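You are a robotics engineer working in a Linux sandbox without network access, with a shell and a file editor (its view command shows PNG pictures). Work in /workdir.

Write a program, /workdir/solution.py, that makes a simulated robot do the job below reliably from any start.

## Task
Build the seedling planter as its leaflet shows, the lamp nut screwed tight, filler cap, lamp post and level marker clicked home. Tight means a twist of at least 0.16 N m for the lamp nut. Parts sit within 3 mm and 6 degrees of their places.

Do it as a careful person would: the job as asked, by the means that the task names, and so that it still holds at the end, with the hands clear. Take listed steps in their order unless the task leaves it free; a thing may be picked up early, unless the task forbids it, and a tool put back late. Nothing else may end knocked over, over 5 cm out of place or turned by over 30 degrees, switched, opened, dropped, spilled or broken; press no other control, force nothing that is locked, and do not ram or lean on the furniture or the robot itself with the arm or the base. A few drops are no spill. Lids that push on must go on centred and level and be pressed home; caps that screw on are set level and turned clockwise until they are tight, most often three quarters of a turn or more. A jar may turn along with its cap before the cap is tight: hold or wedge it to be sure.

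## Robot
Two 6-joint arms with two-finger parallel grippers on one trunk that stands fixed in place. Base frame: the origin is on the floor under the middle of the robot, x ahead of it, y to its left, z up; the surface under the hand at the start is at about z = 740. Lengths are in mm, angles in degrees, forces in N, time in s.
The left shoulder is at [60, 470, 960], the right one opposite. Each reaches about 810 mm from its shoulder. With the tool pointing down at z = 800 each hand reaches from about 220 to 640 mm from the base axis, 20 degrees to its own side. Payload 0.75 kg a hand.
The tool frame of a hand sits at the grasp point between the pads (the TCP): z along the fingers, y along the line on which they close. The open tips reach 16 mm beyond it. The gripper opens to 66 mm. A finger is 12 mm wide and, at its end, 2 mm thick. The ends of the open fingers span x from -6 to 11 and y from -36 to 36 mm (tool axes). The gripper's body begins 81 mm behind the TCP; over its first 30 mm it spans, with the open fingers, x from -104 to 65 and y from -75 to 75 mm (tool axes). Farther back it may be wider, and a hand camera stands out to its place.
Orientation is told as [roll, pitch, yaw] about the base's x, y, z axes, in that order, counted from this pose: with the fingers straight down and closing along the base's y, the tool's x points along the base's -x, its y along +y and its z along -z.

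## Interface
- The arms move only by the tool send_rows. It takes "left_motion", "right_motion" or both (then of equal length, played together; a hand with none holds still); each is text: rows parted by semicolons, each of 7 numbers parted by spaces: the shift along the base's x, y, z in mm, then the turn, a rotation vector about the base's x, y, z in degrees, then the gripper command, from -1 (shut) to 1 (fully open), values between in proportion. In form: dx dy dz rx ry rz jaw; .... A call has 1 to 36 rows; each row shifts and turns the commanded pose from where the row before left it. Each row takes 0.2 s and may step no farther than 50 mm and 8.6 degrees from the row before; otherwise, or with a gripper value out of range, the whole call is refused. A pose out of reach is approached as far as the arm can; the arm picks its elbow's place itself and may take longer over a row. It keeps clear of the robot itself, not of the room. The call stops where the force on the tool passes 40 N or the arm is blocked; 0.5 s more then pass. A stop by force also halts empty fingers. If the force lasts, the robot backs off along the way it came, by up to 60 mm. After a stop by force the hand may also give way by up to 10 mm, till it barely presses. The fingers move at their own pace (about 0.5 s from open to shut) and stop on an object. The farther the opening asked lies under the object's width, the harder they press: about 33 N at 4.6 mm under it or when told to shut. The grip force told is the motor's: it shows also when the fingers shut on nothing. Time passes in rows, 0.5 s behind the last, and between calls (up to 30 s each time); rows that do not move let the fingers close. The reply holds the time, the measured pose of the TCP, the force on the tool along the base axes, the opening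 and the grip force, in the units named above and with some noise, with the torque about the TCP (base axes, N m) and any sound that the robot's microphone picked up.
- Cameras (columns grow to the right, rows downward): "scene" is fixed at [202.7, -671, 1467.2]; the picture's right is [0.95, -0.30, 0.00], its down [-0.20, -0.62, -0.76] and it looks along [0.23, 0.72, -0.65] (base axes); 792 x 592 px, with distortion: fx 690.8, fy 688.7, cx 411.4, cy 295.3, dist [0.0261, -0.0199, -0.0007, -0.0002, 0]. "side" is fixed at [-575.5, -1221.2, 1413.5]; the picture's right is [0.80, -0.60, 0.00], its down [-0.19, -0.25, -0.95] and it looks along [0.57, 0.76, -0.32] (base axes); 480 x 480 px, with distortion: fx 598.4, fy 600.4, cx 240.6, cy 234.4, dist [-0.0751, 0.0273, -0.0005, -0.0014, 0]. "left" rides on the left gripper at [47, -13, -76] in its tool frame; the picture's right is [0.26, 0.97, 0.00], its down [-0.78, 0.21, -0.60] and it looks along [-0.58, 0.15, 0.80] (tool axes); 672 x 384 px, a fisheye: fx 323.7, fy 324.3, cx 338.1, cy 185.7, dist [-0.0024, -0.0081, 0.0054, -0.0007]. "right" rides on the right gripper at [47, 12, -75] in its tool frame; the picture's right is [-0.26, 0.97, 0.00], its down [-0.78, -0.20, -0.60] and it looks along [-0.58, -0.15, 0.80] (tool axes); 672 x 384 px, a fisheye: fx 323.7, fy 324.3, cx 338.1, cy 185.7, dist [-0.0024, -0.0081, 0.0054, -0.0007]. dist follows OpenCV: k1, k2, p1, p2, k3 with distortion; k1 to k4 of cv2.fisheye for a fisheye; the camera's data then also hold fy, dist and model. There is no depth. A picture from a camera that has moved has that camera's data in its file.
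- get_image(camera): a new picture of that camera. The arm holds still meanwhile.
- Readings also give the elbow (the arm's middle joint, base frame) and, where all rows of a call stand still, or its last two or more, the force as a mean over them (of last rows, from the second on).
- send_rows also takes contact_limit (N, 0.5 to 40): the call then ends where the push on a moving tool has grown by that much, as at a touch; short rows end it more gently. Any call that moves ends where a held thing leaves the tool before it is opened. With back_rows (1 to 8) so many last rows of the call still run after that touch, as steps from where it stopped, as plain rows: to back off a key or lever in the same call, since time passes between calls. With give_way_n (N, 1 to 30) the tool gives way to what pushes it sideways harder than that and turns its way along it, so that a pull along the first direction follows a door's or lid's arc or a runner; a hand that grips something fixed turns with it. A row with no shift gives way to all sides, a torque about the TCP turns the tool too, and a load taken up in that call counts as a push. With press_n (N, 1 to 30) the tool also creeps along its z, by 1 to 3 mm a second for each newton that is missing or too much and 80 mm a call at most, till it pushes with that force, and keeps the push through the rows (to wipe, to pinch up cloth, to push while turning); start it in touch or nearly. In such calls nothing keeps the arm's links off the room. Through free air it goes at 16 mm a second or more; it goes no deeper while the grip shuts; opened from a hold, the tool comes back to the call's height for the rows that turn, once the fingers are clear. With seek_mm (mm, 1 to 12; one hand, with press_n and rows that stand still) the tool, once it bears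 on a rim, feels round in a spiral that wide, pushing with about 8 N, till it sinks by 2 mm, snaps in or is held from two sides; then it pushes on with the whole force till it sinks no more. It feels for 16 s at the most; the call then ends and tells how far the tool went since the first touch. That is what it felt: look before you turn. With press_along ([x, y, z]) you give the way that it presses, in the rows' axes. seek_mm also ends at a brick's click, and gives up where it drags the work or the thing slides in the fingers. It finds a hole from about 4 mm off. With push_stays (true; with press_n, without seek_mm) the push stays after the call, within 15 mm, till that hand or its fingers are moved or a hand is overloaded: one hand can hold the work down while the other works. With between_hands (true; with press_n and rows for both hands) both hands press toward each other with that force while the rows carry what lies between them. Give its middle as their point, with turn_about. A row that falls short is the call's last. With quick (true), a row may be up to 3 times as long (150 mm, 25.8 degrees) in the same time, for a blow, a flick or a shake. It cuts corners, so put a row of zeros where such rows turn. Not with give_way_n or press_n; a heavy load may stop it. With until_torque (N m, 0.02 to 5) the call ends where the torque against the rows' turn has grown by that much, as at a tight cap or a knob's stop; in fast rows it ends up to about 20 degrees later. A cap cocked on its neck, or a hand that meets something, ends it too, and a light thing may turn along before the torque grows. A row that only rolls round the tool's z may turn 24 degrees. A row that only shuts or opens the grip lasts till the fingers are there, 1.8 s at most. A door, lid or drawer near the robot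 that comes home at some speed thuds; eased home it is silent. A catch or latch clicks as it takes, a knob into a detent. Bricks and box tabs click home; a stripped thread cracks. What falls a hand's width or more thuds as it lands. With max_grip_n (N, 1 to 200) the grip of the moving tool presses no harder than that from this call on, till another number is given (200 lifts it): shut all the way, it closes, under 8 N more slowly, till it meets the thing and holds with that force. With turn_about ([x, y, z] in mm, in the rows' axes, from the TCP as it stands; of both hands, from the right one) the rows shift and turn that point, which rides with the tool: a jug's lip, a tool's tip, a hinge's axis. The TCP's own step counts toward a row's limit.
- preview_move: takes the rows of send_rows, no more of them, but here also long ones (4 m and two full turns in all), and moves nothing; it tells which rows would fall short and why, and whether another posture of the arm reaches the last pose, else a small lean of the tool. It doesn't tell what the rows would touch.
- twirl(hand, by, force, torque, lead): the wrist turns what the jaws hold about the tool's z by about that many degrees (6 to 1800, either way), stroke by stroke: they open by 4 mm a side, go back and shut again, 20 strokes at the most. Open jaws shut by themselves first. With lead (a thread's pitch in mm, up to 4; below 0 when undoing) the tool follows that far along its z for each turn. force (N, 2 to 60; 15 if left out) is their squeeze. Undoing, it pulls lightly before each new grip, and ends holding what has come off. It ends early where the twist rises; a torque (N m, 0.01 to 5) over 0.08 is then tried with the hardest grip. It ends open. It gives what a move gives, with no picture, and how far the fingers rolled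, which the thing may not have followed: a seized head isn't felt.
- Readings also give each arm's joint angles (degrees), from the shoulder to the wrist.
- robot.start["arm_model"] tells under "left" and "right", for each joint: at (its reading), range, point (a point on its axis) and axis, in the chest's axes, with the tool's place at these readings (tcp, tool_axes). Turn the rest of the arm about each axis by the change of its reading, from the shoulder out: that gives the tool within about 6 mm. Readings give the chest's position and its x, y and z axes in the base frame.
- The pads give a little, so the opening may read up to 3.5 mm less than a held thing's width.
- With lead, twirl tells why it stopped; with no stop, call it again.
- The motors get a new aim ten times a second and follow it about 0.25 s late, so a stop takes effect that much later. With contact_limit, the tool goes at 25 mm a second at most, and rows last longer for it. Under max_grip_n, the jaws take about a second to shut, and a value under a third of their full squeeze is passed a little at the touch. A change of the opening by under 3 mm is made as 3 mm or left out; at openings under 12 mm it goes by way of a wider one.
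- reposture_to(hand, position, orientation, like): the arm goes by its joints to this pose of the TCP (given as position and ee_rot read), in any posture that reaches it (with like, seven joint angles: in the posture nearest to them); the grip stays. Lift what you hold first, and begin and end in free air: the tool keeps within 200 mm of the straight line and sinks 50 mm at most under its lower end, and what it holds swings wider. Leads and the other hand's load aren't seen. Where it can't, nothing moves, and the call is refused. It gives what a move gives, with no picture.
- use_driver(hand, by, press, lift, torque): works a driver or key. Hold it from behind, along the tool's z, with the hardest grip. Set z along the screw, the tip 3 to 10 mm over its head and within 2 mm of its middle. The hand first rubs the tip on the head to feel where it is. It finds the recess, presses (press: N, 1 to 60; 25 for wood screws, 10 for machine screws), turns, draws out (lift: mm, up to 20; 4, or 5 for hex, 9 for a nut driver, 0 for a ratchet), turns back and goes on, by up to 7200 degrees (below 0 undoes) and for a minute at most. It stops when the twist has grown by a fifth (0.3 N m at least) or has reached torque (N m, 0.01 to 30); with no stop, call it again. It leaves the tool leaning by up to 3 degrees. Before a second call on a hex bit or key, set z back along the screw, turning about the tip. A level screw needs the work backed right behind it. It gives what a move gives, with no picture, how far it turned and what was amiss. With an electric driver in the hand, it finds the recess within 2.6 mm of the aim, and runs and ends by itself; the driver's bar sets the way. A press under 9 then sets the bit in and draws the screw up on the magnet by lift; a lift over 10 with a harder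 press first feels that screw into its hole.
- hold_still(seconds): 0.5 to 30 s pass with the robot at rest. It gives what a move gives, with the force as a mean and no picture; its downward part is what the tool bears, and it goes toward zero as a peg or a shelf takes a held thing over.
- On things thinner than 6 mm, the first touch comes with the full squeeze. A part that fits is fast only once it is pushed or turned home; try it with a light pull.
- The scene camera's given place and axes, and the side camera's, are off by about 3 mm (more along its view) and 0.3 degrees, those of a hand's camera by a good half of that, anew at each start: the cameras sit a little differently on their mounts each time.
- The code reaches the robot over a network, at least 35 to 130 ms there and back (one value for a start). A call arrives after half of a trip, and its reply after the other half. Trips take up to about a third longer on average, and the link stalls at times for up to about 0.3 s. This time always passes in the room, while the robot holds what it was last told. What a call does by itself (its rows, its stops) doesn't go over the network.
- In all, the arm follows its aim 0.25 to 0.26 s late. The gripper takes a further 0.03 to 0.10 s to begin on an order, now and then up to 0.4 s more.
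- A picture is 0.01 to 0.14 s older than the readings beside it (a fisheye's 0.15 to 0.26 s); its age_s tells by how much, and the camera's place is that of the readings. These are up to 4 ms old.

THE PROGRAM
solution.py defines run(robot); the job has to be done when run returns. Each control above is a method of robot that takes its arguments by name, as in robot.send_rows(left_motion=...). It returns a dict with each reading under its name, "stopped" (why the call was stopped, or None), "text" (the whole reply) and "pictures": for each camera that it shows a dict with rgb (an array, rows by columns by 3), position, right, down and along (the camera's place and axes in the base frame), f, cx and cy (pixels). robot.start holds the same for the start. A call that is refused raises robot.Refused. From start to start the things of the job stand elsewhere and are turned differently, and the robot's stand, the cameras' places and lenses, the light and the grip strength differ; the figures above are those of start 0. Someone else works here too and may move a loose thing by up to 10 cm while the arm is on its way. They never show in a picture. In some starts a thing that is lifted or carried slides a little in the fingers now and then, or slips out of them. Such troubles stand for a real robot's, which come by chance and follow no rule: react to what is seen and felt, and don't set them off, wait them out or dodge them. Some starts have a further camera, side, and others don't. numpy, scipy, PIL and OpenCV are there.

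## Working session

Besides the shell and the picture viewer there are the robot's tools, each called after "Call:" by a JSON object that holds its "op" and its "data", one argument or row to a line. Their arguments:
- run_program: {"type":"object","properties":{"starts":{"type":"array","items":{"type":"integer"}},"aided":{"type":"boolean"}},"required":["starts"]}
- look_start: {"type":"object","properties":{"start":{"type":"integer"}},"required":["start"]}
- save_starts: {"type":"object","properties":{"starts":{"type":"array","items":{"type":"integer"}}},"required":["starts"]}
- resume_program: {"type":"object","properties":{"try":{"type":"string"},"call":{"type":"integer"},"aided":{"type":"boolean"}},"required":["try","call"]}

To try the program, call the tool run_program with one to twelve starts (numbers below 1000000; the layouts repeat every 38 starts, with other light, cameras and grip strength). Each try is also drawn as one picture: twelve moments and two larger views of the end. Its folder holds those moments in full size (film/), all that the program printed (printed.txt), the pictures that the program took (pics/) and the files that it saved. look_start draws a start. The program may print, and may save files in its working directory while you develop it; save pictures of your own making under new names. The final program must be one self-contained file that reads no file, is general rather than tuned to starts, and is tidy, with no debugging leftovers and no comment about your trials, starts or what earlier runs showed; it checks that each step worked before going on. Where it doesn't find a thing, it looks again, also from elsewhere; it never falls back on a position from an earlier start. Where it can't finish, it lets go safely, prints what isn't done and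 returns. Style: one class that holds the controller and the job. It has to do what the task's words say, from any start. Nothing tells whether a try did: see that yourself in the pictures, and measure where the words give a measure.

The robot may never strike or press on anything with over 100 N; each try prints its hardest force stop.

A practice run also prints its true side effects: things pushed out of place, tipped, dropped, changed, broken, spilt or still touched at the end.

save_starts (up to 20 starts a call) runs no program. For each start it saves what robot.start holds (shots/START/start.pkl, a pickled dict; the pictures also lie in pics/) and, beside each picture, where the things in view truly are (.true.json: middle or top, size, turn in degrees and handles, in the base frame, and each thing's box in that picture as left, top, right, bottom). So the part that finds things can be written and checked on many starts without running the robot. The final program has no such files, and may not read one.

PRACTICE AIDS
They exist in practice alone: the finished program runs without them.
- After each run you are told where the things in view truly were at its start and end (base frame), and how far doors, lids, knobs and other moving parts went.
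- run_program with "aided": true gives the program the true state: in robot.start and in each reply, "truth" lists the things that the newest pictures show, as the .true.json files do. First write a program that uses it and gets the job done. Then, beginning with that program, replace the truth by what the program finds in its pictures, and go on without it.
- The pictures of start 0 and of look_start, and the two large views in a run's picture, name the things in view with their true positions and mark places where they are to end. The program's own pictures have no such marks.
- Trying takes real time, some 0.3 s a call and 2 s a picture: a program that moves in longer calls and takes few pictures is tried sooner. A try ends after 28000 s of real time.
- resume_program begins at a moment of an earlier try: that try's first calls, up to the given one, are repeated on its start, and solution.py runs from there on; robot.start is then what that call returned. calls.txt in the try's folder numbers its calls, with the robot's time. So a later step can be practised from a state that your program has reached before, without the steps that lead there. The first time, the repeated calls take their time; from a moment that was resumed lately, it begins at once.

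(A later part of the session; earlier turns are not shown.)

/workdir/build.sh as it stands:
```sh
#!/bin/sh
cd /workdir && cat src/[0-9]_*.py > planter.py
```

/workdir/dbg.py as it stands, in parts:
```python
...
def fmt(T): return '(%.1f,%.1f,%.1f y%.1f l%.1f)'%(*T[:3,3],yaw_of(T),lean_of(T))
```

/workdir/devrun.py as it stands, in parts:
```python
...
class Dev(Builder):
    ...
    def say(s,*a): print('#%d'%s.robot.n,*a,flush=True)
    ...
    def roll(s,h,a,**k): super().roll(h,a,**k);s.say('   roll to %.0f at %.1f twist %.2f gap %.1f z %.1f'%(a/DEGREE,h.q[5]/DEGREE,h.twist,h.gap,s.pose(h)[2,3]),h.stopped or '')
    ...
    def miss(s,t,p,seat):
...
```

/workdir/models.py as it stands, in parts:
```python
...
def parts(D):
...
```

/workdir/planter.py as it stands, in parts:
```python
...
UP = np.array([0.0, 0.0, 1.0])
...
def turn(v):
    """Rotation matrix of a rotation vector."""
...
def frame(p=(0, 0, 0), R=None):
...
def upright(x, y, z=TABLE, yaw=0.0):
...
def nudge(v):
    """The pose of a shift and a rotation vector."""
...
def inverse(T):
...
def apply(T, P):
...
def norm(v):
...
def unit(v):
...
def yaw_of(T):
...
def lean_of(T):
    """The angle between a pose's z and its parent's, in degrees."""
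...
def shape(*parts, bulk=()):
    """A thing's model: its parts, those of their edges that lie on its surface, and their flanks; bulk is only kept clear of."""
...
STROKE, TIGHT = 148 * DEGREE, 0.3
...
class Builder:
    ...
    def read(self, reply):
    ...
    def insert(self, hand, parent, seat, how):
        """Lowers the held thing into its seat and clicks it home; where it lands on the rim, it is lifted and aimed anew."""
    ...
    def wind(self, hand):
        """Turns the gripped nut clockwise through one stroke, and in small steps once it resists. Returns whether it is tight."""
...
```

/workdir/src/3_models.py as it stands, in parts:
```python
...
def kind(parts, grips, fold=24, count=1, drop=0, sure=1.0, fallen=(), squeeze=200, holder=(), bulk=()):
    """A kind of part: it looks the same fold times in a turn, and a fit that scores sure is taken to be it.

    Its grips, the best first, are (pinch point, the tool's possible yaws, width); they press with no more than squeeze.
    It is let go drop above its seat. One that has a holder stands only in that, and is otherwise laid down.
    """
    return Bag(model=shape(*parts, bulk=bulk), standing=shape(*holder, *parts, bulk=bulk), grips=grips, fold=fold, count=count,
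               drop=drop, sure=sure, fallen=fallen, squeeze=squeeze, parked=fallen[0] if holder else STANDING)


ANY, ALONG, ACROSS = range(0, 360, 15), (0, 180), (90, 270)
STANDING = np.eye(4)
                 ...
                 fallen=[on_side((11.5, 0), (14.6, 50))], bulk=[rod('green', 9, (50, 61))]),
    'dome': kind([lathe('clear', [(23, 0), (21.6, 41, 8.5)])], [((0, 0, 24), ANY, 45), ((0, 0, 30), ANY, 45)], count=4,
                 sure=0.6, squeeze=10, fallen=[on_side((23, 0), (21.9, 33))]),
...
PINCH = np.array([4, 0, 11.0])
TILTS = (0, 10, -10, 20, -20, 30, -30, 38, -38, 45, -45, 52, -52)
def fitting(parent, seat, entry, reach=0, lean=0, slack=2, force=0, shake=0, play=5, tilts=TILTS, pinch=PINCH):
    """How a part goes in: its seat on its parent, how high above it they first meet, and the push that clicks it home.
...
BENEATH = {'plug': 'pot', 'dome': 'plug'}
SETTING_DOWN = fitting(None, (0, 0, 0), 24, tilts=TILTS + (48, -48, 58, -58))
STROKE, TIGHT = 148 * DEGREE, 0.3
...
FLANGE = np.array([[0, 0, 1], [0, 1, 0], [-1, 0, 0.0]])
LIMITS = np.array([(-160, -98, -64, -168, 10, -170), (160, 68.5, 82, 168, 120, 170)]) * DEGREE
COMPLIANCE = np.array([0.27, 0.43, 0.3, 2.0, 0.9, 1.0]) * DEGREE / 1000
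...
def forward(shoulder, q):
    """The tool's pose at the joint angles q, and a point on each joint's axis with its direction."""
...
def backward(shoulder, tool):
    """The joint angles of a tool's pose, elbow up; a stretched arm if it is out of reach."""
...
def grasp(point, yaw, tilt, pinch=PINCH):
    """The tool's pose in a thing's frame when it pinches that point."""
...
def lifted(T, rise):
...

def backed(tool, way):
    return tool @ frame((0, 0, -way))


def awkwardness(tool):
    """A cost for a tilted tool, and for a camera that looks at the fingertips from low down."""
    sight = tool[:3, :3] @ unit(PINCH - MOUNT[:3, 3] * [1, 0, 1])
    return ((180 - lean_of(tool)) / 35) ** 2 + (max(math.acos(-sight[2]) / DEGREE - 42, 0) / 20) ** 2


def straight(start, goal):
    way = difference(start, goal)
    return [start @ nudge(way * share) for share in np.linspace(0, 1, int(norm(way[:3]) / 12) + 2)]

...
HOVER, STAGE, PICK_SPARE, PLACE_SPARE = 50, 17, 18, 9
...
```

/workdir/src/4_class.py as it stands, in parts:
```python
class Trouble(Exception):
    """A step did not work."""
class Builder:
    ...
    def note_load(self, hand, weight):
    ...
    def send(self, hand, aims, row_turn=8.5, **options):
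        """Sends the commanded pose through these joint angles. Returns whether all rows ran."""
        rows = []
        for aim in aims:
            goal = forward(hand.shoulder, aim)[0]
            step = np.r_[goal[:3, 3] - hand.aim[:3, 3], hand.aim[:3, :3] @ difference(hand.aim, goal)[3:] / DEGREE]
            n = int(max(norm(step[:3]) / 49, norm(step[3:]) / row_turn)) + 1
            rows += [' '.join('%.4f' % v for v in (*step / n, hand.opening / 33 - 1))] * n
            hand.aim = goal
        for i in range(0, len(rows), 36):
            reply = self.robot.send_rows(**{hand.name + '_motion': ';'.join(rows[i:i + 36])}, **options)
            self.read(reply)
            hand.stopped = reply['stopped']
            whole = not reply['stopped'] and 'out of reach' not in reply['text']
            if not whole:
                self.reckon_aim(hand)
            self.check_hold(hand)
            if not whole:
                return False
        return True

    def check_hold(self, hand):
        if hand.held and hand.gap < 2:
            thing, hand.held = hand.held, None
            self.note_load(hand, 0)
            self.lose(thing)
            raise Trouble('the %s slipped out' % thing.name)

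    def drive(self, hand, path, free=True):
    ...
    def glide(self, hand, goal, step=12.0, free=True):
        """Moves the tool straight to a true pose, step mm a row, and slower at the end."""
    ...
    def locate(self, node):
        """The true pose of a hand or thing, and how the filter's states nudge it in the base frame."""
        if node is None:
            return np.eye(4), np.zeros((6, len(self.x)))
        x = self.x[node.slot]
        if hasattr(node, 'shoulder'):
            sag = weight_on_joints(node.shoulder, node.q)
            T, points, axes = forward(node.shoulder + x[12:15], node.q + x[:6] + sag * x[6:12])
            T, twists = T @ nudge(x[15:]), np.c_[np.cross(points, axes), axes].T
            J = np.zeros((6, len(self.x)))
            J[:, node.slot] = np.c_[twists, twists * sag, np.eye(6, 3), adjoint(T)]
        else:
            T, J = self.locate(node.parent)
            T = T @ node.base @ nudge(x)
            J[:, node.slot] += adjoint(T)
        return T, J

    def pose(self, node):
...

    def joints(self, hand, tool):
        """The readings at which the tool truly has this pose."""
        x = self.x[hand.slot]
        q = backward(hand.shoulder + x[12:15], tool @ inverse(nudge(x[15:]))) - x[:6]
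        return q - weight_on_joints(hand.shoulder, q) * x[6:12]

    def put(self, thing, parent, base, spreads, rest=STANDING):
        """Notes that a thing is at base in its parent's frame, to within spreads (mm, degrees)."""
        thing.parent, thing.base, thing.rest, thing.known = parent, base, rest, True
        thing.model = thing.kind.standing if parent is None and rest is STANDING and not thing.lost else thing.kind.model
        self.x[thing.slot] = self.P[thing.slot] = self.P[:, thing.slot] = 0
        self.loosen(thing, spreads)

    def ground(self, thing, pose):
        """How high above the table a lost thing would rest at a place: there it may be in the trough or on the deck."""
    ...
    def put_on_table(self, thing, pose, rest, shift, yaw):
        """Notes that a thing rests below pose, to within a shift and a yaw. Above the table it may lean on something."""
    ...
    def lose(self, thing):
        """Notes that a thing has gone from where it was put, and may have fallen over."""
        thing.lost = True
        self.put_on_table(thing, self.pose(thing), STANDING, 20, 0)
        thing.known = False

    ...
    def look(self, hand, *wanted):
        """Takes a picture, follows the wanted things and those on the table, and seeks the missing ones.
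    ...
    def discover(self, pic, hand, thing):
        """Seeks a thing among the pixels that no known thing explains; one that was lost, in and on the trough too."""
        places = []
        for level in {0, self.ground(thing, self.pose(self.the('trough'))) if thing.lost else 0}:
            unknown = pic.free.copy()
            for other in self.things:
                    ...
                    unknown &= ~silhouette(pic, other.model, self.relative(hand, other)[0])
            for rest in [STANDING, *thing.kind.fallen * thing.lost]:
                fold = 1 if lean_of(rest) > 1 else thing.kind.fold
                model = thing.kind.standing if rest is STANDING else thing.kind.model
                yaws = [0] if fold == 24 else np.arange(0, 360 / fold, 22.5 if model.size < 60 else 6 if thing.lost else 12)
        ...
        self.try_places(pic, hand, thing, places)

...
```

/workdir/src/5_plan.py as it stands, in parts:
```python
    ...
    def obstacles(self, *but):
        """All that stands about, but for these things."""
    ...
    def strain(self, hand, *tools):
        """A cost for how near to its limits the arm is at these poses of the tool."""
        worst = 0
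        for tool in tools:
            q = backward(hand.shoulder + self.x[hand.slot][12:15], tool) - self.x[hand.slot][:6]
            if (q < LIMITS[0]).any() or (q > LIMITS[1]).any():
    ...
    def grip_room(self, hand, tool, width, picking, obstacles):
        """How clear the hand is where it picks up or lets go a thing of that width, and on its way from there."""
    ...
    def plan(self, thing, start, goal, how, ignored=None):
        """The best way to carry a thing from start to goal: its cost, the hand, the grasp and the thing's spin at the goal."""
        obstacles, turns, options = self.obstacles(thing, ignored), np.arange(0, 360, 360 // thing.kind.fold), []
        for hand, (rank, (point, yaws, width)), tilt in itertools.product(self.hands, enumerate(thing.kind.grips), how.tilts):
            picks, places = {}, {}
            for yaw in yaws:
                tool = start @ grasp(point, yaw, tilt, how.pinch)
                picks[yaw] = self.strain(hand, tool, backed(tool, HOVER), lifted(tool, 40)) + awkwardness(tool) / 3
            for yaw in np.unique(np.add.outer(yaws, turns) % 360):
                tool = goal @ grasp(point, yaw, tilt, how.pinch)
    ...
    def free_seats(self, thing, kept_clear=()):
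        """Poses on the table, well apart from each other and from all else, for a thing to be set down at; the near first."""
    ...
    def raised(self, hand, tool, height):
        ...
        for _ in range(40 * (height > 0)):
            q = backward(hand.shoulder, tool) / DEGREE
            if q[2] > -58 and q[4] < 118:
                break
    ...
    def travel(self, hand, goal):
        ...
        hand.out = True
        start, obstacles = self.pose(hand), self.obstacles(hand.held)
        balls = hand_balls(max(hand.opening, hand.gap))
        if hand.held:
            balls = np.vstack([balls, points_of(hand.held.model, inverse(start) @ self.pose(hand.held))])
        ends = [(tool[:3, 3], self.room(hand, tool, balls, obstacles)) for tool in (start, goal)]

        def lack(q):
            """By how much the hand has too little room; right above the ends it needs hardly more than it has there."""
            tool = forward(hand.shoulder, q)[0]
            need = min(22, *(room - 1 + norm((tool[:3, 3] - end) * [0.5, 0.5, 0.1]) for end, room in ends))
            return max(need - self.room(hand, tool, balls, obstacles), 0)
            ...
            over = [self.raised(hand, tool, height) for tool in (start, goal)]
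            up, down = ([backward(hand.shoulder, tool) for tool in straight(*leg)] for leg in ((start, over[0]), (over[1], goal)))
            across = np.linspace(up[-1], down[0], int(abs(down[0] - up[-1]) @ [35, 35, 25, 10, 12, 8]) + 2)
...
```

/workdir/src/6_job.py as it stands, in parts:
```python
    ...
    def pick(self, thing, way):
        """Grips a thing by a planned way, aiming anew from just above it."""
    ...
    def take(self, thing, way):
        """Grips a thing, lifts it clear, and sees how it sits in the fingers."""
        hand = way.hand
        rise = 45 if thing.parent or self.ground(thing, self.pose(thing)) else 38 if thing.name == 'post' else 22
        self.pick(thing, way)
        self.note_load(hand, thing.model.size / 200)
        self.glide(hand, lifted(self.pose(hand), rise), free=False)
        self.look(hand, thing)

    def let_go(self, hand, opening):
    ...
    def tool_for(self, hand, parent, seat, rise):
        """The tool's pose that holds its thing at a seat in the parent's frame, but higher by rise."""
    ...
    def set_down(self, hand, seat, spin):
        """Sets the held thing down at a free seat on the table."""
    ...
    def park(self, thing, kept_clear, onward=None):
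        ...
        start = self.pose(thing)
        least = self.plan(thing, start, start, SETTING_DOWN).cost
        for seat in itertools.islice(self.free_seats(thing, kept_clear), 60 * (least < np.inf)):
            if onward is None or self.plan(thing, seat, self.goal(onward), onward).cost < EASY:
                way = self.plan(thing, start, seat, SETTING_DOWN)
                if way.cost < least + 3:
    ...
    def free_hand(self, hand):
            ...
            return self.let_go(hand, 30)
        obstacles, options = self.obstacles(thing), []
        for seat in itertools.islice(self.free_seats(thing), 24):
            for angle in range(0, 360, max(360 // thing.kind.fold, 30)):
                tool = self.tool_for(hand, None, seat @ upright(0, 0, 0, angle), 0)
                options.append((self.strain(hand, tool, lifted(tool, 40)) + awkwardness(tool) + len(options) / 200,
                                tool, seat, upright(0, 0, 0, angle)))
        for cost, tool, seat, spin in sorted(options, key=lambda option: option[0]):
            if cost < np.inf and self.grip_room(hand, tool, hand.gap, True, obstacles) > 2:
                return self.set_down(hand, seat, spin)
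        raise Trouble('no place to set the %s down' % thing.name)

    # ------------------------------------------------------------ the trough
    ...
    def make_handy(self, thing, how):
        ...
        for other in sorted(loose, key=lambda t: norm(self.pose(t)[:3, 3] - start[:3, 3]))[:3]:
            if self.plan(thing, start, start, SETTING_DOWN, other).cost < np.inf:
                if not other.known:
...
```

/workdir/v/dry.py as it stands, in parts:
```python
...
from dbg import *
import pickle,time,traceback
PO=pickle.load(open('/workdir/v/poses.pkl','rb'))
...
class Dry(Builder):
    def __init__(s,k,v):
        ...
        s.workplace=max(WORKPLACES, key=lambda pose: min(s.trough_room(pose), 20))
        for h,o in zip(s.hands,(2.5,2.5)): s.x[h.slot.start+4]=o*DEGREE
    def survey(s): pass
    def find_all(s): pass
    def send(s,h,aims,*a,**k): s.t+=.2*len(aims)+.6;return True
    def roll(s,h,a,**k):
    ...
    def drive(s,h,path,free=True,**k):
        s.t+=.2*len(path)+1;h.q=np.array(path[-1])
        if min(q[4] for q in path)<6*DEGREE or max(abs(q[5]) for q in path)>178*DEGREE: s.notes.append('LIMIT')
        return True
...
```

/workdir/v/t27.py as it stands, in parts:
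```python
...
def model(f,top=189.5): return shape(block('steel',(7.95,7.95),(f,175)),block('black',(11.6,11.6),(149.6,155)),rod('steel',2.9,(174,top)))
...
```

```bash
cd /workdir && cat v/dry.txt | tail -16 | cut -c1-200; cat > v/e1.py <<'EOF'
from v.sub import sub
M,C,P,J='src/3_models.py','src/4_class.py','src/5_plan.py','src/6_job.py'
sub(M,"""    It is let go drop above its seat. One that has a holder stands only in that, and is otherwise laid down.
    \"\"\"
    return Bag(model=shape(*parts, bulk=bulk), standing=shape(*holder, *parts, bulk=bulk), grips=grips, fold=fold, count=count,
               drop=drop, sure=sure, fallen=fallen, squeeze=squeeze, parked=fallen[0] if holder else STANDING)
""","""    It is let go drop above its seat. At first it stands in its holder, if it has one; later it may rest in other ways.
    \"\"\"
    parked = frame(-parts[0].lo[2] * UP) if holder else STANDING
    return Bag(model=shape(*parts, bulk=bulk), standing=shape(*holder, *parts, bulk=bulk), grips=grips, fold=fold, count=count,
               drop=drop, sure=sure, squeeze=squeeze, parked=parked, rests=[*fallen, *[parked] * len(holder)])
""")
sub(M,"[((0, 0, 24), ANY, 45), ((0, 0, 30), ANY, 45)]","[((0, 0, z), ANY, 45) for z in (24, 29, 33)]")
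sub(M,"TILTS + (48, -48, 58, -58)","TILTS + (48, -48, 55, -55, 58, -58)")
sub(M,"(-160, -98, -64, -168, 10, -170), (160, 68.5,","(-160, -98, -64, -168, 8, -170), (160, 69.2,")
sub(M,"""def backed(tool, way):
    return tool @ frame((0, 0, -way))
""","""def backed(tool, way):
    \"\"\"A tool's pose drawn back; a tilted one turns a little steeper, so that the wrist stays bent at full reach.\"\"\"
    return frame(apply(tool, -way * UP), turn(np.cross(UP, tool[:3, 2]) * way / 500) @ tool[:3, :3])


def lifting(thing, start):
    \"\"\"The poses that a thing is lifted through. A lying post would swing in the fingers, so it is first raised on its foot.\"\"\"
    poses = [start]
    if thing.name == 'post' and lean_of(start) > 45:
        foot, axis = np.r_[start[:2, 3] + 5 * start[:2, 2], TABLE], unit(np.cross(start[:3, 2], UP))
        poses = [frame(foot, turn(axis * angle * DEGREE)) @ frame(-foot) @ start for angle in range(0, 73, 18)]
    return poses[1:] + [lifted(poses[-1], 45 if start[2, 3] > TABLE + 3 else 38 if thing.name == 'post' else 22)]
""")
sub(C,"""        if hand.held and hand.gap < 2:
            thing, hand.held = hand.held, None
            self.note_load(hand, 0)
            self.lose(thing)
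            raise Trouble('the %s slipped out' % thing.name)
""","""        \"\"\"Notes by the fingers' gap that the held thing has slipped out, or has slid down and hangs by its thinner top.\"\"\"
        thing, top = hand.held, hand.held.model.parts[-1]
        pinched = apply(inverse(thing.base @ nudge(self.x[thing.slot])), PINCH)[2]
        if hand.gap < 2:
            hand.held = None
            self.note_load(hand, 0)
            self.lose(thing)
            raise Trouble('the %s slipped out' % thing.name)
        if hand.gap < top.hi[0] - top.lo[0] and pinched < top.lo[2]:
            slide = frame((pinched - (top.lo[2] + top.hi[2]) / 2) * UP)
            self.put(thing, hand, thing.base @ nudge(self.x[thing.slot]) @ slide, [3, 0.3, 3, 0.5, 1.5, 0.5])
            hand.holds = []
""")
sub(C,"""            self.check_hold(hand)
""","""            if hand.held:
                self.check_hold(hand)
""")
sub(C,"rest is STANDING and not thing.lost else","rest is STANDING else")
sub(C,"self.put_on_table(thing, self.pose(thing), STANDING, 20, 0)","self.put_on_table(thing, self.pose(thing), thing.kind.parked, 20, 0)")
sub(C,"*thing.kind.fallen * thing.lost]","*thing.kind.rests * thing.lost]")
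sub(C,"""    def joints(self, hand, tool):
        \"\"\"The readings at which the tool truly has this pose.\"\"\"
        x = self.x[hand.slot]
        q = backward(hand.shoulder + x[12:15], tool""","""    def shoulder(self, hand):
        \"\"\"Where an arm's shoulder truly is.\"\"\"
        return hand.shoulder + self.x[hand.slot][12:15]

    def joints(self, hand, tool):
        \"\"\"The readings at which the tool truly has this pose.\"\"\"
        x = self.x[hand.slot]
        q = backward(self.shoulder(hand), tool""")
sub(C,"forward(node.shoulder + x[12:15], node.q","forward(self.shoulder(node), node.q")
sub(P,"q = backward(hand.shoulder + self.x[hand.slot][12:15], tool) - self.x[hand.slot][:6]","q = backward(self.shoulder(hand), tool) - self.x[hand.slot][:6]")
sub(P,"""        obstacles, turns, options = self.obstacles(thing, ignored), np.arange(0, 360, 360 // thing.kind.fold), []
""","""        obstacles, turns, options = self.obstacles(thing, ignored), np.arange(0, 360, 360 // thing.kind.fold), []
        lifts = lifting(thing, start)
""")
sub(P,"""                tool = start @ grasp(point, yaw, tilt, how.pinch)
                picks[yaw] = self.strain(hand, tool, backed(tool, HOVER), lifted(tool, 40)) + awkwardness(tool) / 3
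""","""                tool, *later = (pose @ grasp(point, yaw, tilt, how.pinch) for pose in [start] + lifts)
                picks[yaw] = self.strain(hand, tool, backed(tool, HOVER), *later) + awkwardness(tool) / 3
""")
sub(P,"""            q = backward(hand.shoulder, tool) / DEGREE
""","""            q = backward(self.shoulder(hand), tool) / DEGREE
""")
sub(P,"""        start, obstacles = self.pose(hand), self.obstacles(hand.held)
""","""        start, obstacles, shoulder = self.pose(hand), self.obstacles(hand.held), self.shoulder(hand)
""")
sub(P,"            tool = forward(hand.shoulder, q)[0]\n","            tool = forward(shoulder, q)[0]\n")
sub(P,"([backward(hand.shoulder, tool) for tool in straight","([backward(shoulder, tool) for tool in straight")
sub(J,"""        hand = way.hand
        rise = 45 if thing.parent or self.ground(thing, self.pose(thing)) else 38 if thing.name == 'post' else 22
        self.pick(thing, way)
        self.note_load(hand, thing.model.size / 200)
        self.glide(hand, lifted(self.pose(hand), rise), free=False)
        self.look(hand, thing)
""","""        hand = way.hand
        self.pick(thing, way)
        self.note_load(hand, thing.model.size / 200)
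        for tool in [pose @ inverse(thing.base) for pose in lifting(thing, self.pose(thing))]:
            self.glide(hand, tool, free=False)
        self.look(hand, thing)
""")
sub(J,"""        obstacles, options = self.obstacles(thing), []
        for seat in itertools.islice(self.free_seats(thing), 24):
            for angle in range(0, 360, max(360 // thing.kind.fold, 30)):
                tool = self.tool_for(hand, None, seat @ upright(0, 0, 0, angle), 0)
                options.append((self.strain(hand, tool, lifted(tool, 40)) + awkwardness(tool) + len(options) / 200,
                                tool, seat, upright(0, 0, 0, angle)))
        for cost, tool, seat, spin in sorted(options, key=lambda option: option[0]):
            if cost < np.inf and self.grip_room(hand, tool, hand.gap, True, obstacles) > 2:
                return self.set_down(hand, seat, spin)
        raise Trouble('no place to set the %s down' % thing.name)
""","""        obstacles, aslant = self.obstacles(thing), frame(R=self.pose(thing)[:3, :3])
        for rest in (thing.kind.parked, lifted(aslant, -apply(aslant, thing.model.P)[:, 2].min())):
            options = []
            for seat in itertools.islice(self.free_seats(thing, rest), 60 if thing.model.size > 60 else 24):
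                for angle in [0] if thing.model.size > 60 else range(0, 360, 30):
                    tool = self.tool_for(hand, None, seat @ upright(0, 0, 0, angle), 0)
                    options.append((self.strain(hand, tool, lifted(tool, 40)) + awkwardness(tool) + len(options) / 200,
                                    tool, seat @ upright(0, 0, 0, angle)))
            for cost, tool, seat in sorted(options, key=lambda option: option[0]):
                if cost < np.inf and self.grip_room(hand, tool, hand.gap, True, obstacles) > 2:
                    return self.set_down(hand, seat)
        raise Trouble('no place to set the %s down' % thing.name)
""")
EOF
grep -n "set_down\|free_seats" src/*.py devrun.py v/dry.py
```

```text
22 t=803 pics=125 cpu=22 pumL0/0P floL0/0P capR0/0P marR0/0P troR1/-10 capR1/-20 potL3/-38 pluL1/-20 domR1/-20 domR3/-38 posR2/-38
23 t=822 pics=128 cpu=24 floL0/0P capL0/-10P nutR0/0P marR0/0P troR1/20 decL2/0 capR1/-20 potL1/20 pluL6/-52 domR0/-20 posR4/48P domR2/-38 posR4/-45
24 t=828 pics=128 cpu=24 pumL1/0P floL0/0P capL0/-10P marL0/0P troR1/20 decL1/0 capR1/-20 potL1/-10 pluL4/-45 domR0/-20 posR4/48P domR6/-52 posR4/-52
25 t=769 pics=122 cpu=21 pumL0/0P floL0/0P capR0/-10P capR1/-20 domR1/-20 domR2/-30 posR2/-38
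26 t=836 pics=128 cpu=23 pumL0/0P floL0/0P capL0/-10P marR0/0P capR1/-20 potL1/-30 pluL1/-20 domR1/-20 posR4/45P domR6/-52 posR4/-38
27 t=861 pics=128 cpu=24 pumL0/0P floL0/10P capR0/-10P marL0/0P troR1/-10 capR1/-20 potL4/-38 pluL3/-38 domR1/-20 posR3/45P domR4/-45 posR4/-45
28 t=837 pics=128 cpu=23 pumL0/0P floL0/10P capL0/0P marR0/0P capL1/-20 potL4/-38 pluL1/-30 domR0/-20 domR10/45P domR2/-30 posR2/-38
29 t=855 pics=131 cpu=21 pumL0/0P floL0/10P capR0/10P nutR0/-10P marR0/0P troR1/20 capR1/-20 potL1/-30 domR0/-20 posR3/45P domR5/-45 posR4/-38
30 t=805 pics=128 cpu=20 pumL0/0P floL0/0P capL0/-10P marR0/0P capR1/-20 pluL2/-30P potL6/-52 domR1/-20 domR2/-30 posR2/-38
31 t=821 pics=128 cpu=21 pumL0/0P floL0/0P capR0/-10P marR0/0P capR1/-20 potL4/-38 pluL6/-52 domR1/-20 posR3/45P domR6/-52 posR4/-52
32 t=818 pics=125 cpu=21 pumL0/0P floL0/10P capR0/10P marR0/0P capR1/-20 potL2/-30 pluL2/-30 domR1/-20 domR2/-30 posR2/-38
33 t=841 pics=131 cpu=22 pumL0/0P floL0/0P capL0/-10P nutR0/0P marR0/0P troR1/-10 capR1/-20 potL1/-30 pluL1/-30 domR1/-20 posR3/45P domR4/-45 posR4/-52
34 t=805 pics=128 cpu=21 pumL0/0P floL0/0P capR0/-10P marR0/0P troR1/-10 capR1/-20 potL1/20 domR1/-20 posR3/45P domR3/-38 posR4/-38
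35 t=837 pics=128 cpu=21 pumL0/0P floR0/-10P capR0/0P marR0/0P troR1/20 capR1/-20 pluL2/-38 domR0/-20 posR4/48P domR3/-38 posR5/-52
36 t=802 pics=125 cpu=20 pumL0/0P floL0/0P capL0/-10P marR0/0P troR1/-10 capR1/-20 pluL1/-20 domR1/-20 domR2/-30 posR2/-38
37 t=784 pics=122 cpu=18 pumL0/0P floL0/0P capL0/-10P capR1/-20 potL1/-30 pluL1/-30 domR1/-20 domR2/-30 posR2/-38
src/5_plan.py:78:    def free_seats(self, thing, kept_clear=()):
src/6_job.py:73:    def set_down(self, hand, seat, spin):
src/6_job.py:86:        for seat in itertools.islice(self.free_seats(thing, kept_clear), 60 * (least < np.inf)):
src/6_job.py:91:                    self.set_down(way.hand, seat, way.spin)
src/6_job.py:102:        for seat in itertools.islice(self.free_seats(thing), 24):
src/6_job.py:109:                return self.set_down(hand, seat, spin)
devrun.py:57:    def set_down(s,h,seat,spin): s.say('SET DOWN',h.held.name,fmt(seat));return super().set_down(h,seat,spin)
v/dry.py:47:    def set_down(s,h,*a): s.notes[-1]+='P';return super().set_down(h,*a)
```

```bash
cd /workdir && python - <<'EOF'
s=open('v/e1.py').read()
i=s.index('sub(J,"""        obstacles, options = self.obstacles(thing), []')
old=s[i:]
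head=s[:i]
open('v/e1.py','w').write(head+'''
sub(J,"""        obstacles, options = self.obstacles(thing), []
        for seat in itertools.islice(self.free_seats(thing), 24):
            for angle in range(0, 360, max(360 // thing.kind.fold, 30)):
                tool = self.tool_for(hand, None, seat @ upright(0, 0, 0, angle), 0)
                options.append((self.strain(hand, tool, lifted(tool, 40)) + awkwardness(tool) + len(options) / 200,
                                tool, seat, upright(0, 0, 0, angle)))
        for cost, tool, seat, spin in sorted(options, key=lambda option: option[0]):
            if cost < np.inf and self.grip_room(hand, tool, hand.gap, True, obstacles) > 2:
                return self.set_down(hand, seat, spin)
""","""        obstacles, as_held = self.obstacles(thing), frame(R=self.pose(thing)[:3, :3])
        for rest in (thing.kind.parked, lifted(as_held, -apply(as_held, thing.model.P)[:, 2].min())):
            options = []
            for seat in itertools.islice(self.free_seats(thing, rest, range(0, 360, 30)), 300):
                tool = self.tool_for(hand, None, seat, 0)
                options.append((self.strain(hand, tool, lifted(tool, 40)) + awkwardness(tool) + len(options) / 200, tool, seat))
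            for cost, tool, seat in sorted(options, key=lambda option: option[0]):
                if cost < np.inf and self.grip_room(hand, tool, hand.gap, True, obstacles) > 2:
                    return self.set_down(hand, seat)
""")
sub(J,"""    def set_down(self, hand, seat, spin):""","""    def set_down(self, hand, seat):""")
sub(J,"self.tool_for(hand, None, seat @ spin, 20)","self.tool_for(hand, None, seat, 20)")
sub(J,"self.tool_for(hand, None, seat @ spin, -1.5)","self.tool_for(hand, None, seat, -1.5)")
sub(J,"thing.kind.parked @ spin, 2, 3)","thing.kind.parked, 2, 3)")
sub(J,"self.set_down(way.hand, seat, way.spin)","self.set_down(way.hand, seat @ way.spin)")
sub(J,"""        for seat in itertools.islice(self.free_seats(thing, kept_clear), 60 * (least < np.inf)):
""","""        yaws = yaw_of(start) + np.arange(0, 360 // thing.kind.fold, 45 if thing.model.size > 60 else 360)
        for seat in itertools.islice(self.free_seats(thing, thing.kind.parked, yaws, kept_clear), 60 * (least < np.inf)):
""")
sub(P,"def free_seats(self, thing, kept_clear=()):","def free_seats(self, thing, rest, yaws, kept_clear=()):")
sub(P,"""        turns = range(0, 360, 45) if thing.model.size > 60 else [0]
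""","")
sub(P,"(upright(*spot, yaw=yaw_of(start) + angle) @ thing.kind.parked for angle in turns)","(upright(*spot, yaw=yaw) @ rest for yaw in yaws)")
sub(J,"""        self.insert(hand, parent, how.seat @ way.spin, how)
        if name == 'nut':
            self.roll(hand, -STROKE)
            self.wind(hand)
""","""        try:
            self.insert(hand, parent, how.seat @ way.spin, how)
        except Trouble:
            # A part that slips out right above its seat may well have dropped into it.
            if hand.held or norm(self.miss(thing, parent, how.seat)[:2]) > 12:
                raise
""")
sub(J,"""            if how.force or thing.seen and norm(miss[:3]) < 3 and norm(miss[3:5]) < how.play:
""","""            if self.snaps if how.force else thing.seen and norm(miss[:3]) < 3 and norm(miss[3:5]) < how.play:
""")
sub(J,"for _ in range(11):","for _ in range(14):")
sub(J,"tight = hand.gap > 24 and self.wind(hand)","tight = hand.gap > 24 and self.wind(hand) and hand.gap > 24")
sub('devrun.py',"def set_down(s,h,seat,spin): s.say('SET DOWN',h.held.name,fmt(seat));return super().set_down(h,seat,spin)","def set_down(s,h,seat): s.say('SET DOWN',h.held.name,fmt(seat));return super().set_down(h,seat)")
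sub('devrun.py',"t.rest is STANDING and not t.lost else","t.rest is STANDING else")
''')
EOF
python -c "exec(open('v/e1.py').read())" && ./build.sh && OMP_NUM_THREADS=1 python v/dry.py 3 15 30 31 2>&1 | cut -c1-300
```

```text
3 t=826 pics=129 cpu=24 pumL2/20P floL0/0P capL0/-10P marR0/0P pumL2/-20 capR1/-20 potL4/-45 domR1/-20 posR1/-30P domR3/-38
15 t=831 pics=132 cpu=24 pumL0/0P floL0/0P capL0/0P nutR0/0P marR0/0P troR1/-10 capL1/-20 potL1/20 pluL3/-38 domR0/-20 posR1/-30P domR6/-52
30 t=807 pics=129 cpu=26 pumL0/0P floL0/0P capL0/-10P marR0/0P capR1/-20 pluL2/-30P potL6/-52 domR1/-20 domR2/-30 posR2/-38
31 t=805 pics=129 cpu=26 pumL0/0P floL0/0P capR0/-10P marR0/0P capR1/-20 potL4/-38 pluL6/-52 domR1/-20 posR1/-30P domR6/-52
```

```bash
cd /workdir && python - <<'EOF'
from v.sub import sub
sub('v/dry.py',"        for h,o in zip(s.hands,(2.5,2.5)): s.x[h.slot.start+4]=o*DEGREE\n","""        for h,o in zip(s.hands,(2.5,2.5)): s.x[h.slot.start+4]=o*DEGREE
        if os.environ.get('E'):
            for h in s.hands: i=h.slot.start;s.x[i+1]=0;s.x[i+3]=-3*DEGREE;s.x[i+4]=0;s.x[i+12]=-float(os.environ['E']);s.x[i+14]=1.5
""")
sub('v/dry.py',"import pickle,time,traceback","import pickle,time,traceback,os")
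sub('v/dry.py',"if min(q[4] for q in path)<6*DEGREE","if min(q[4] for q in path)<5*DEGREE or max(q[1] for q in path)>69.8*DEGREE")
EOF
E=14 OMP_NUM_THREADS=1 python v/dry.py 11 15 17 23 24 26 29 30 31 3 2>&1 | cut -c1-300
```

```text
11 t=582 pics=96 cpu=21 pumL0/0P floL0/0P capL0/-10P marL0/0P troR3/20 LIMIT LIMIT pumL1/-20 capR1/20 potL1/20 pluL1/-20 domR1/-20 
   FAIL Trouble('no way to carry the dome')
15 t=609 pics=99 cpu=21 pumL0/0P floL0/0P capL0/0P nutR0/0P marR0/0P troR2/20 LIMIT LIMIT pumL1/-20 capL1/-30 potL1/-20 potL1/-20 pluL4/-45 domR0/-20 
   FAIL Trouble('no way to carry the dome')
17 t=663 pics=104 cpu=24 pumL0/0P floL0/0P capL0/-10P nutR0/0P marR0/0P pumL1/-20 capR1/20 potL1/-20 pluL6/-52 domR1/-20 posR1/-30P domR9/-55P 
   FAIL Trouble('no free way for the right hand')
23 t=898 pics=135 cpu=27 floL0/0P capL1/-20P nutR0/0P marR0/0P troR2/20 LIMIT pumL1/-20 decL0/10P capR1/20 potL1/-20 pluL10/52P pluL1/-20 domR0/-20 posR1/-30P domR4/-45
24 t=603 pics=96 cpu=23 pumL1/0P floL0/0P capL0/-10P marL0/0P troR3/20 pumL1/-20 decL2/0 capR1/20 potL1/20 pluL6/-52 domR0/-20 
   FAIL Trouble('no way to carry the dome')
26 t=890 pics=132 cpu=27 pumL0/0P floL0/0P capR0/-10P marR0/0P troR1/-10 pumL1/-20 capR1/20 potL2/-38 pluL1/-20 domR1/-20 posR1/-30P domR10/-55P domR2/-30
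29 t=883 pics=135 cpu=29 pumL0/0P floL0/10P capR0/-10P nutR0/0P marR0/0P troR2/20 pumL1/-20 capR1/-20 potL2/-38 pluL1/-20 domR1/-20 posR1/-30P domR11/-55P domR2/-30
30 t=374 pics=56 cpu=13 pumL0/0P floL0/0P capL0/-10P marR0/0P pumL1/-20 capR1/20 
   FAIL Trouble('no way to carry the pot')
31 t=620 pics=99 cpu=22 pumL0/0P floL0/0P capR0/-10P marR0/0P troR1/-10 pumL1/-20 capR1/20 potL4/-45 pluL12/55P pluL1/-20 domR1/-20 
   FAIL Trouble('no way to carry the dome')
3 t=866 pics=132 cpu=25 pumL1/20P floL0/0P capL0/-10P marR0/0P troR1/-10 pumL2/-20 capR1/20 potL6/-52P potL1/-20 pluL1/-20 domR1/-20 posR1/-30P domR4/-45
```

```bash
cd /workdir && python - <<'EOF'
from v.sub import sub
M,C,P,J='src/3_models.py','src/4_class.py','src/5_plan.py','src/6_job.py'
sub(M,"""SETTING_DOWN = fitting(None, (0, 0, 0), 24, tilts=TILTS + (48, -48, 55, -55, 58, -58))
""","""# Ways to move a thing on the table; the second, by the very fingertips, is for one at the end of the arm's reach.
SHIFTS = [fitting(None, (0, 0, 0), 24, tilts=TILTS + (48, -48, 55, -55)),
          fitting(None, (0, 0, 0), 24, tilts=(48, -48, 52, -52, 55, -55, 58), pinch=PINCH + 7 * UP)]
""")
sub(J,"""        least = self.plan(thing, start, start, SETTING_DOWN).cost
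""","""        least, how = self.easiest_shift(thing)
""")
sub(J,"way = self.plan(thing, start, seat, SETTING_DOWN)","way = self.plan(thing, start, seat, how)")
sub(J,"self.plan(thing, start, start, SETTING_DOWN, other).cost < np.inf","self.easiest_shift(thing, other)[0] < np.inf")
sub(P,"""    def free_seats(""","""    def easiest_shift(self, thing, ignored=None):
        \"\"\"The least that it costs to lift a thing and set it down again, and by which of the shifts.\"\"\"
        for how in SHIFTS:
            cost = self.plan(thing, self.pose(thing), self.pose(thing), how, ignored).cost
            if cost < np.inf:
                break
        return cost, how

    def free_seats(""")
EOF
./build.sh; E=14 OMP_NUM_THREADS=1 python v/dry.py 11 15 17 24 30 31 2>&1 | cut -c1-300; cat v/t30.py
```

```text
11 t=842 pics=129 cpu=25 pumL0/0P floL0/0P capL0/-10P marL0/0P troR3/20 LIMIT LIMIT pumL1/-20 capR1/20 potL1/20 pluL1/-20 domR1/-20 domR6/-52P domR2/-30 posR2/-38
15 t=878 pics=135 cpu=27 pumL0/0P floL0/0P capL0/0P nutR0/0P marR0/0P troR2/20 LIMIT LIMIT pumL1/-20 capL1/-30 potL1/-20 potL1/-20 pluL4/-45 domR0/-20 posR1/-30P domR8/-55P domR2/-30
17 t=663 pics=104 cpu=23 pumL0/0P floL0/0P capL0/-10P nutR0/0P marR0/0P pumL1/-20 capR1/20 potL1/-20 pluL6/-52 domR1/-20 posR1/-30P domR9/-55P 
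   FAIL Trouble('no free way for the right hand')
24 t=878 pics=132 cpu=27 pumL1/0P floL0/0P capL0/-10P marL0/0P troR3/20 pumL1/-20 decL2/0 capR1/20 potL1/20 pluL6/-52 domR0/-20 posR1/-30P domR7/-52P domR2/-30
30 t=417 pics=61 cpu=13 pumL0/0P floL0/0P capL0/-10P marR0/0P pumL1/-20 capR1/20 pluL2/-38P potL7/-55P 
   FAIL Trouble('no free way for the left hand')
31 t=899 pics=135 cpu=25 pumL0/0P floL0/0P capR0/-10P marR0/0P troR1/-10 pumL1/-20 capR1/20 potL4/-45 pluL12/55P pluL1/-20 domR1/-20 posR1/-30P domR8/-55P domR2/-30
import sys;sys.path.insert(0,'/workdir')
from v.dry import *
k=int(sys.argv[1]);b=Dry(k,False)
orig=Builder.travel
def tr(s,hand,goal):
    try: return orig(s,hand,goal)
    except Trouble:
        self=s;print(s.notes[-3:],hand.name,hand.held and hand.held.name,fmt(s.pose(hand)),fmt(goal),(hand.q/DEGREE).round(),(s.joints(hand,goal)/DEGREE).round())
        start, obstacles = self.pose(hand), self.obstacles(hand.held)
        balls = hand_balls(max(hand.opening, hand.gap))
        if hand.held: balls = np.vstack([balls, points_of(hand.held.model, inverse(start) @ self.pose(hand.held))])
        ends = [(tool[:3, 3], self.room(hand, tool, balls, obstacles)) for tool in (start, goal)];print(ends)
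        def lack(q):
            tool = forward(hand.shoulder, q)[0]
            need = min(22, *(room - 1 + norm((tool[:3, 3] - end) * [0.5, 0.5, 0.1]) for end, room in ends))
            return max(need - self.room(hand, tool, balls, obstacles), 0)
        for height in [0, *np.arange(min(start[2, 3], goal[2, 3]) + 25, 1130, 25)]:
            over = [self.raised(hand, tool, height) for tool in (start, goal)]
            up, down = ([backward(hand.shoulder, tool) for tool in straight(*leg)] for leg in ((start, over[0]), (over[1], goal)))
            across = np.linspace(up[-1], down[0], int(abs(down[0] - up[-1]) @ [35, 35, 25, 10, 12, 8]) + 2)
            path=np.vstack([up, across, down]);print(round(height),np.round([max(map(lack, leg)) for leg in (up, across, down)],1),(path.min(0)/DEGREE).round(),(path.max(0)/DEGREE).round())
        raise
Builder.travel=tr
try: b.job()
except Trouble as e: print(e)
```

```bash
cd /workdir && sed -i 's/forward(hand.shoulder, q)/forward(s.shoulder(hand), q)/; s/backward(hand.shoulder, tool)/backward(s.shoulder(hand), tool)/' v/t30.py && (E=14 OMP_NUM_THREADS=1 python v/t30.py 17 > v/o1.txt & E=14 OMP_NUM_THREADS=1 python v/t30.py 30 > v/o2.txt; wait; cut -c1-250 v/o1.txt v/o2.txt)
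```

```text
['domR1/-20', 'posR1/-30P', 'domR9/-55P'] right dome (749.1,-249.9,798.0 y15.0 l125.0) (330.0,-232.0,796.0 y-135.0 l125.0) [  18.   66.  -42.   -9.   12. -166.] [ 41.  57. -23.  -0. 111.  -3.]
[(array([ 749.08, -249.93,  798.03]), np.float64(21.999999999999318)), (array([ 329.99, -232.01,  796.03]), np.float64(19.999999999999886))]
0 [ 0.  98.6  0. ] [  18.   57.  -42.  -12.   12. -166.] [ 41.  66. -23.  -3. 111.  -3.]
821 [ 0.  74.7  0. ] [  18.   54.  -42.  -12.   12. -168.] [ 41.  66. -23.  -3. 114.  -3.]
846 [ 0.  49.7  0. ] [  18.   51.  -42.  -12.   12. -170.] [ 41.  66. -22.  -3. 116.  -3.]
871 [ 0.  31.1  0. ] [  18.   47.  -42.  -12.   12. -171.] [ 42.  66. -20.  -3. 118.  -3.]
896 [ 0.  17.7  0. ] [  18.   41.  -42.  -12.   12. -172.] [ 42.  66. -14.  -3. 118.  -3.]
921 [ 0.  22.3 22.3] [  18.   35.  -44.  -12.   12. -173.] [ 42.  66.  -7.  -3. 117.  -3.]
946 [ 0.  29.5 28.6] [  18.   28.  -46.  -12.   12. -174.] [ 42.  66.  -1.  -3. 118.  -3.]
971 [ 0.  26.4 27.4] [  18.   20.  -50.  -12.   12. -174.] [ 42.  66.   7.  -3. 118.  -3.]
996 [ 0.  24.  29.5] [  18.   10.  -55.  -12.   12. -175.] [ 42.  66.  17.  -3. 118.  -3.]
1021 [ 0.   6.3 27.5] [  18.   -7.  -56.  -12.   12. -175.] [ 42.  66.  33.  -3. 119.  -3.]
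1046 [ 0.   0.  28.5] [  18.   -9.  -58.  -12.   12. -176.] [ 42.  66.  30.  -3. 124.  -3.]
1071 [ 0.   0.  28.8] [  18.  -10.  -55.  -12.   12. -176.] [ 42.  66.  26.  -3. 129.  -3.]
1096 [ 0.   0.  28.5] [  18.  -11.  -54.  -12.   12. -176.] [ 42.  66.  22.  -3. 134.  -3.]
1121 [ 0.   0.  29.2] [  18.  -12.  -55.  -12.   12. -176.] [ 42.  66.  19.  -3. 139.  -3.]
no free way for the right hand
['potL0/0', 'pluL2/-38P', 'potL7/-55P'] left pot (765.5,305.4,806.0 y-15.0 l125.0) (334.0,288.0,804.0 y135.0 l125.0) [ -12.   65.  -43.   -7.   13. -169.] [-36.  50. -11.  10. 106.   7.]
[(array([765.54, 305.41, 806.05]), np.float64(21.999999999999773)), (array([334.05, 287.95, 804.05]), np.float64(20.0))]
0 [ 0.  93.9  0. ] [ -36.   50.  -43.  -10.   13. -169.] [-12.  65. -11.   7. 106.   7.]
829 [ 0.  69.3  0. ] [ -36.   47.  -43.  -10.   13. -170.] [-12.  65. -11.   7. 108.   7.]
854 [ 0.  43.8  0. ] [ -36.   44.  -43.  -10.   13. -171.] [-12.  65. -11.   8. 111.   8.]
879 [ 0.  18.3  0. ] [ -36.   42.  -43.  -10.   13. -172.] [-12.  65. -11.   8. 114.   8.]
904 [0 0 0] [ -36.   39.  -43.  -10.   13. -173.] [-12.  65. -11.   8. 117.   9.]
929 [0 0 0] [ -37.   34.  -45.  -10.   13. -174.] [-12.  65.  -7.   8. 118.   9.]
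954 [0 0 0] [ -37.   26.  -48.  -10.   13. -175.] [-12.  65.   1.   8. 118.   8.]
979 [0 0 0] [ -37.   18.  -52.  -10.   13. -175.] [-12.  65.   9.   7. 118.   8.]
1004 [0 0 0] [ -38.    6.  -58.  -10.   13. -176.] [-12.  65.  21.   7. 118.   8.]
1029 [0.  0.  7.2] [ -39.  -13.  -54.  -10.   13. -176.] [-12.  65.  38.   7. 120.   7.]
1054 [0. 0. 4.] [ -39.  -15.  -56.  -10.   13. -176.] [-12.  65.  34.   7. 126.   7.]
1079 [0.  0.  0.7] [ -39.  -17.  -54.  -10.   13. -176.] [-12.  65.  31.   7. 131.   8.]
1104 [0 0 0] [ -39.  -18.  -54.  -10.   13. -176.] [-12.  65.  27.   7. 136.   9.]
1129 [0 0 0] [ -39.  -18.  -54.  -10.   13. -177.] [-12.  65.  24.   8. 141.   9.]
no free way for the left hand
```

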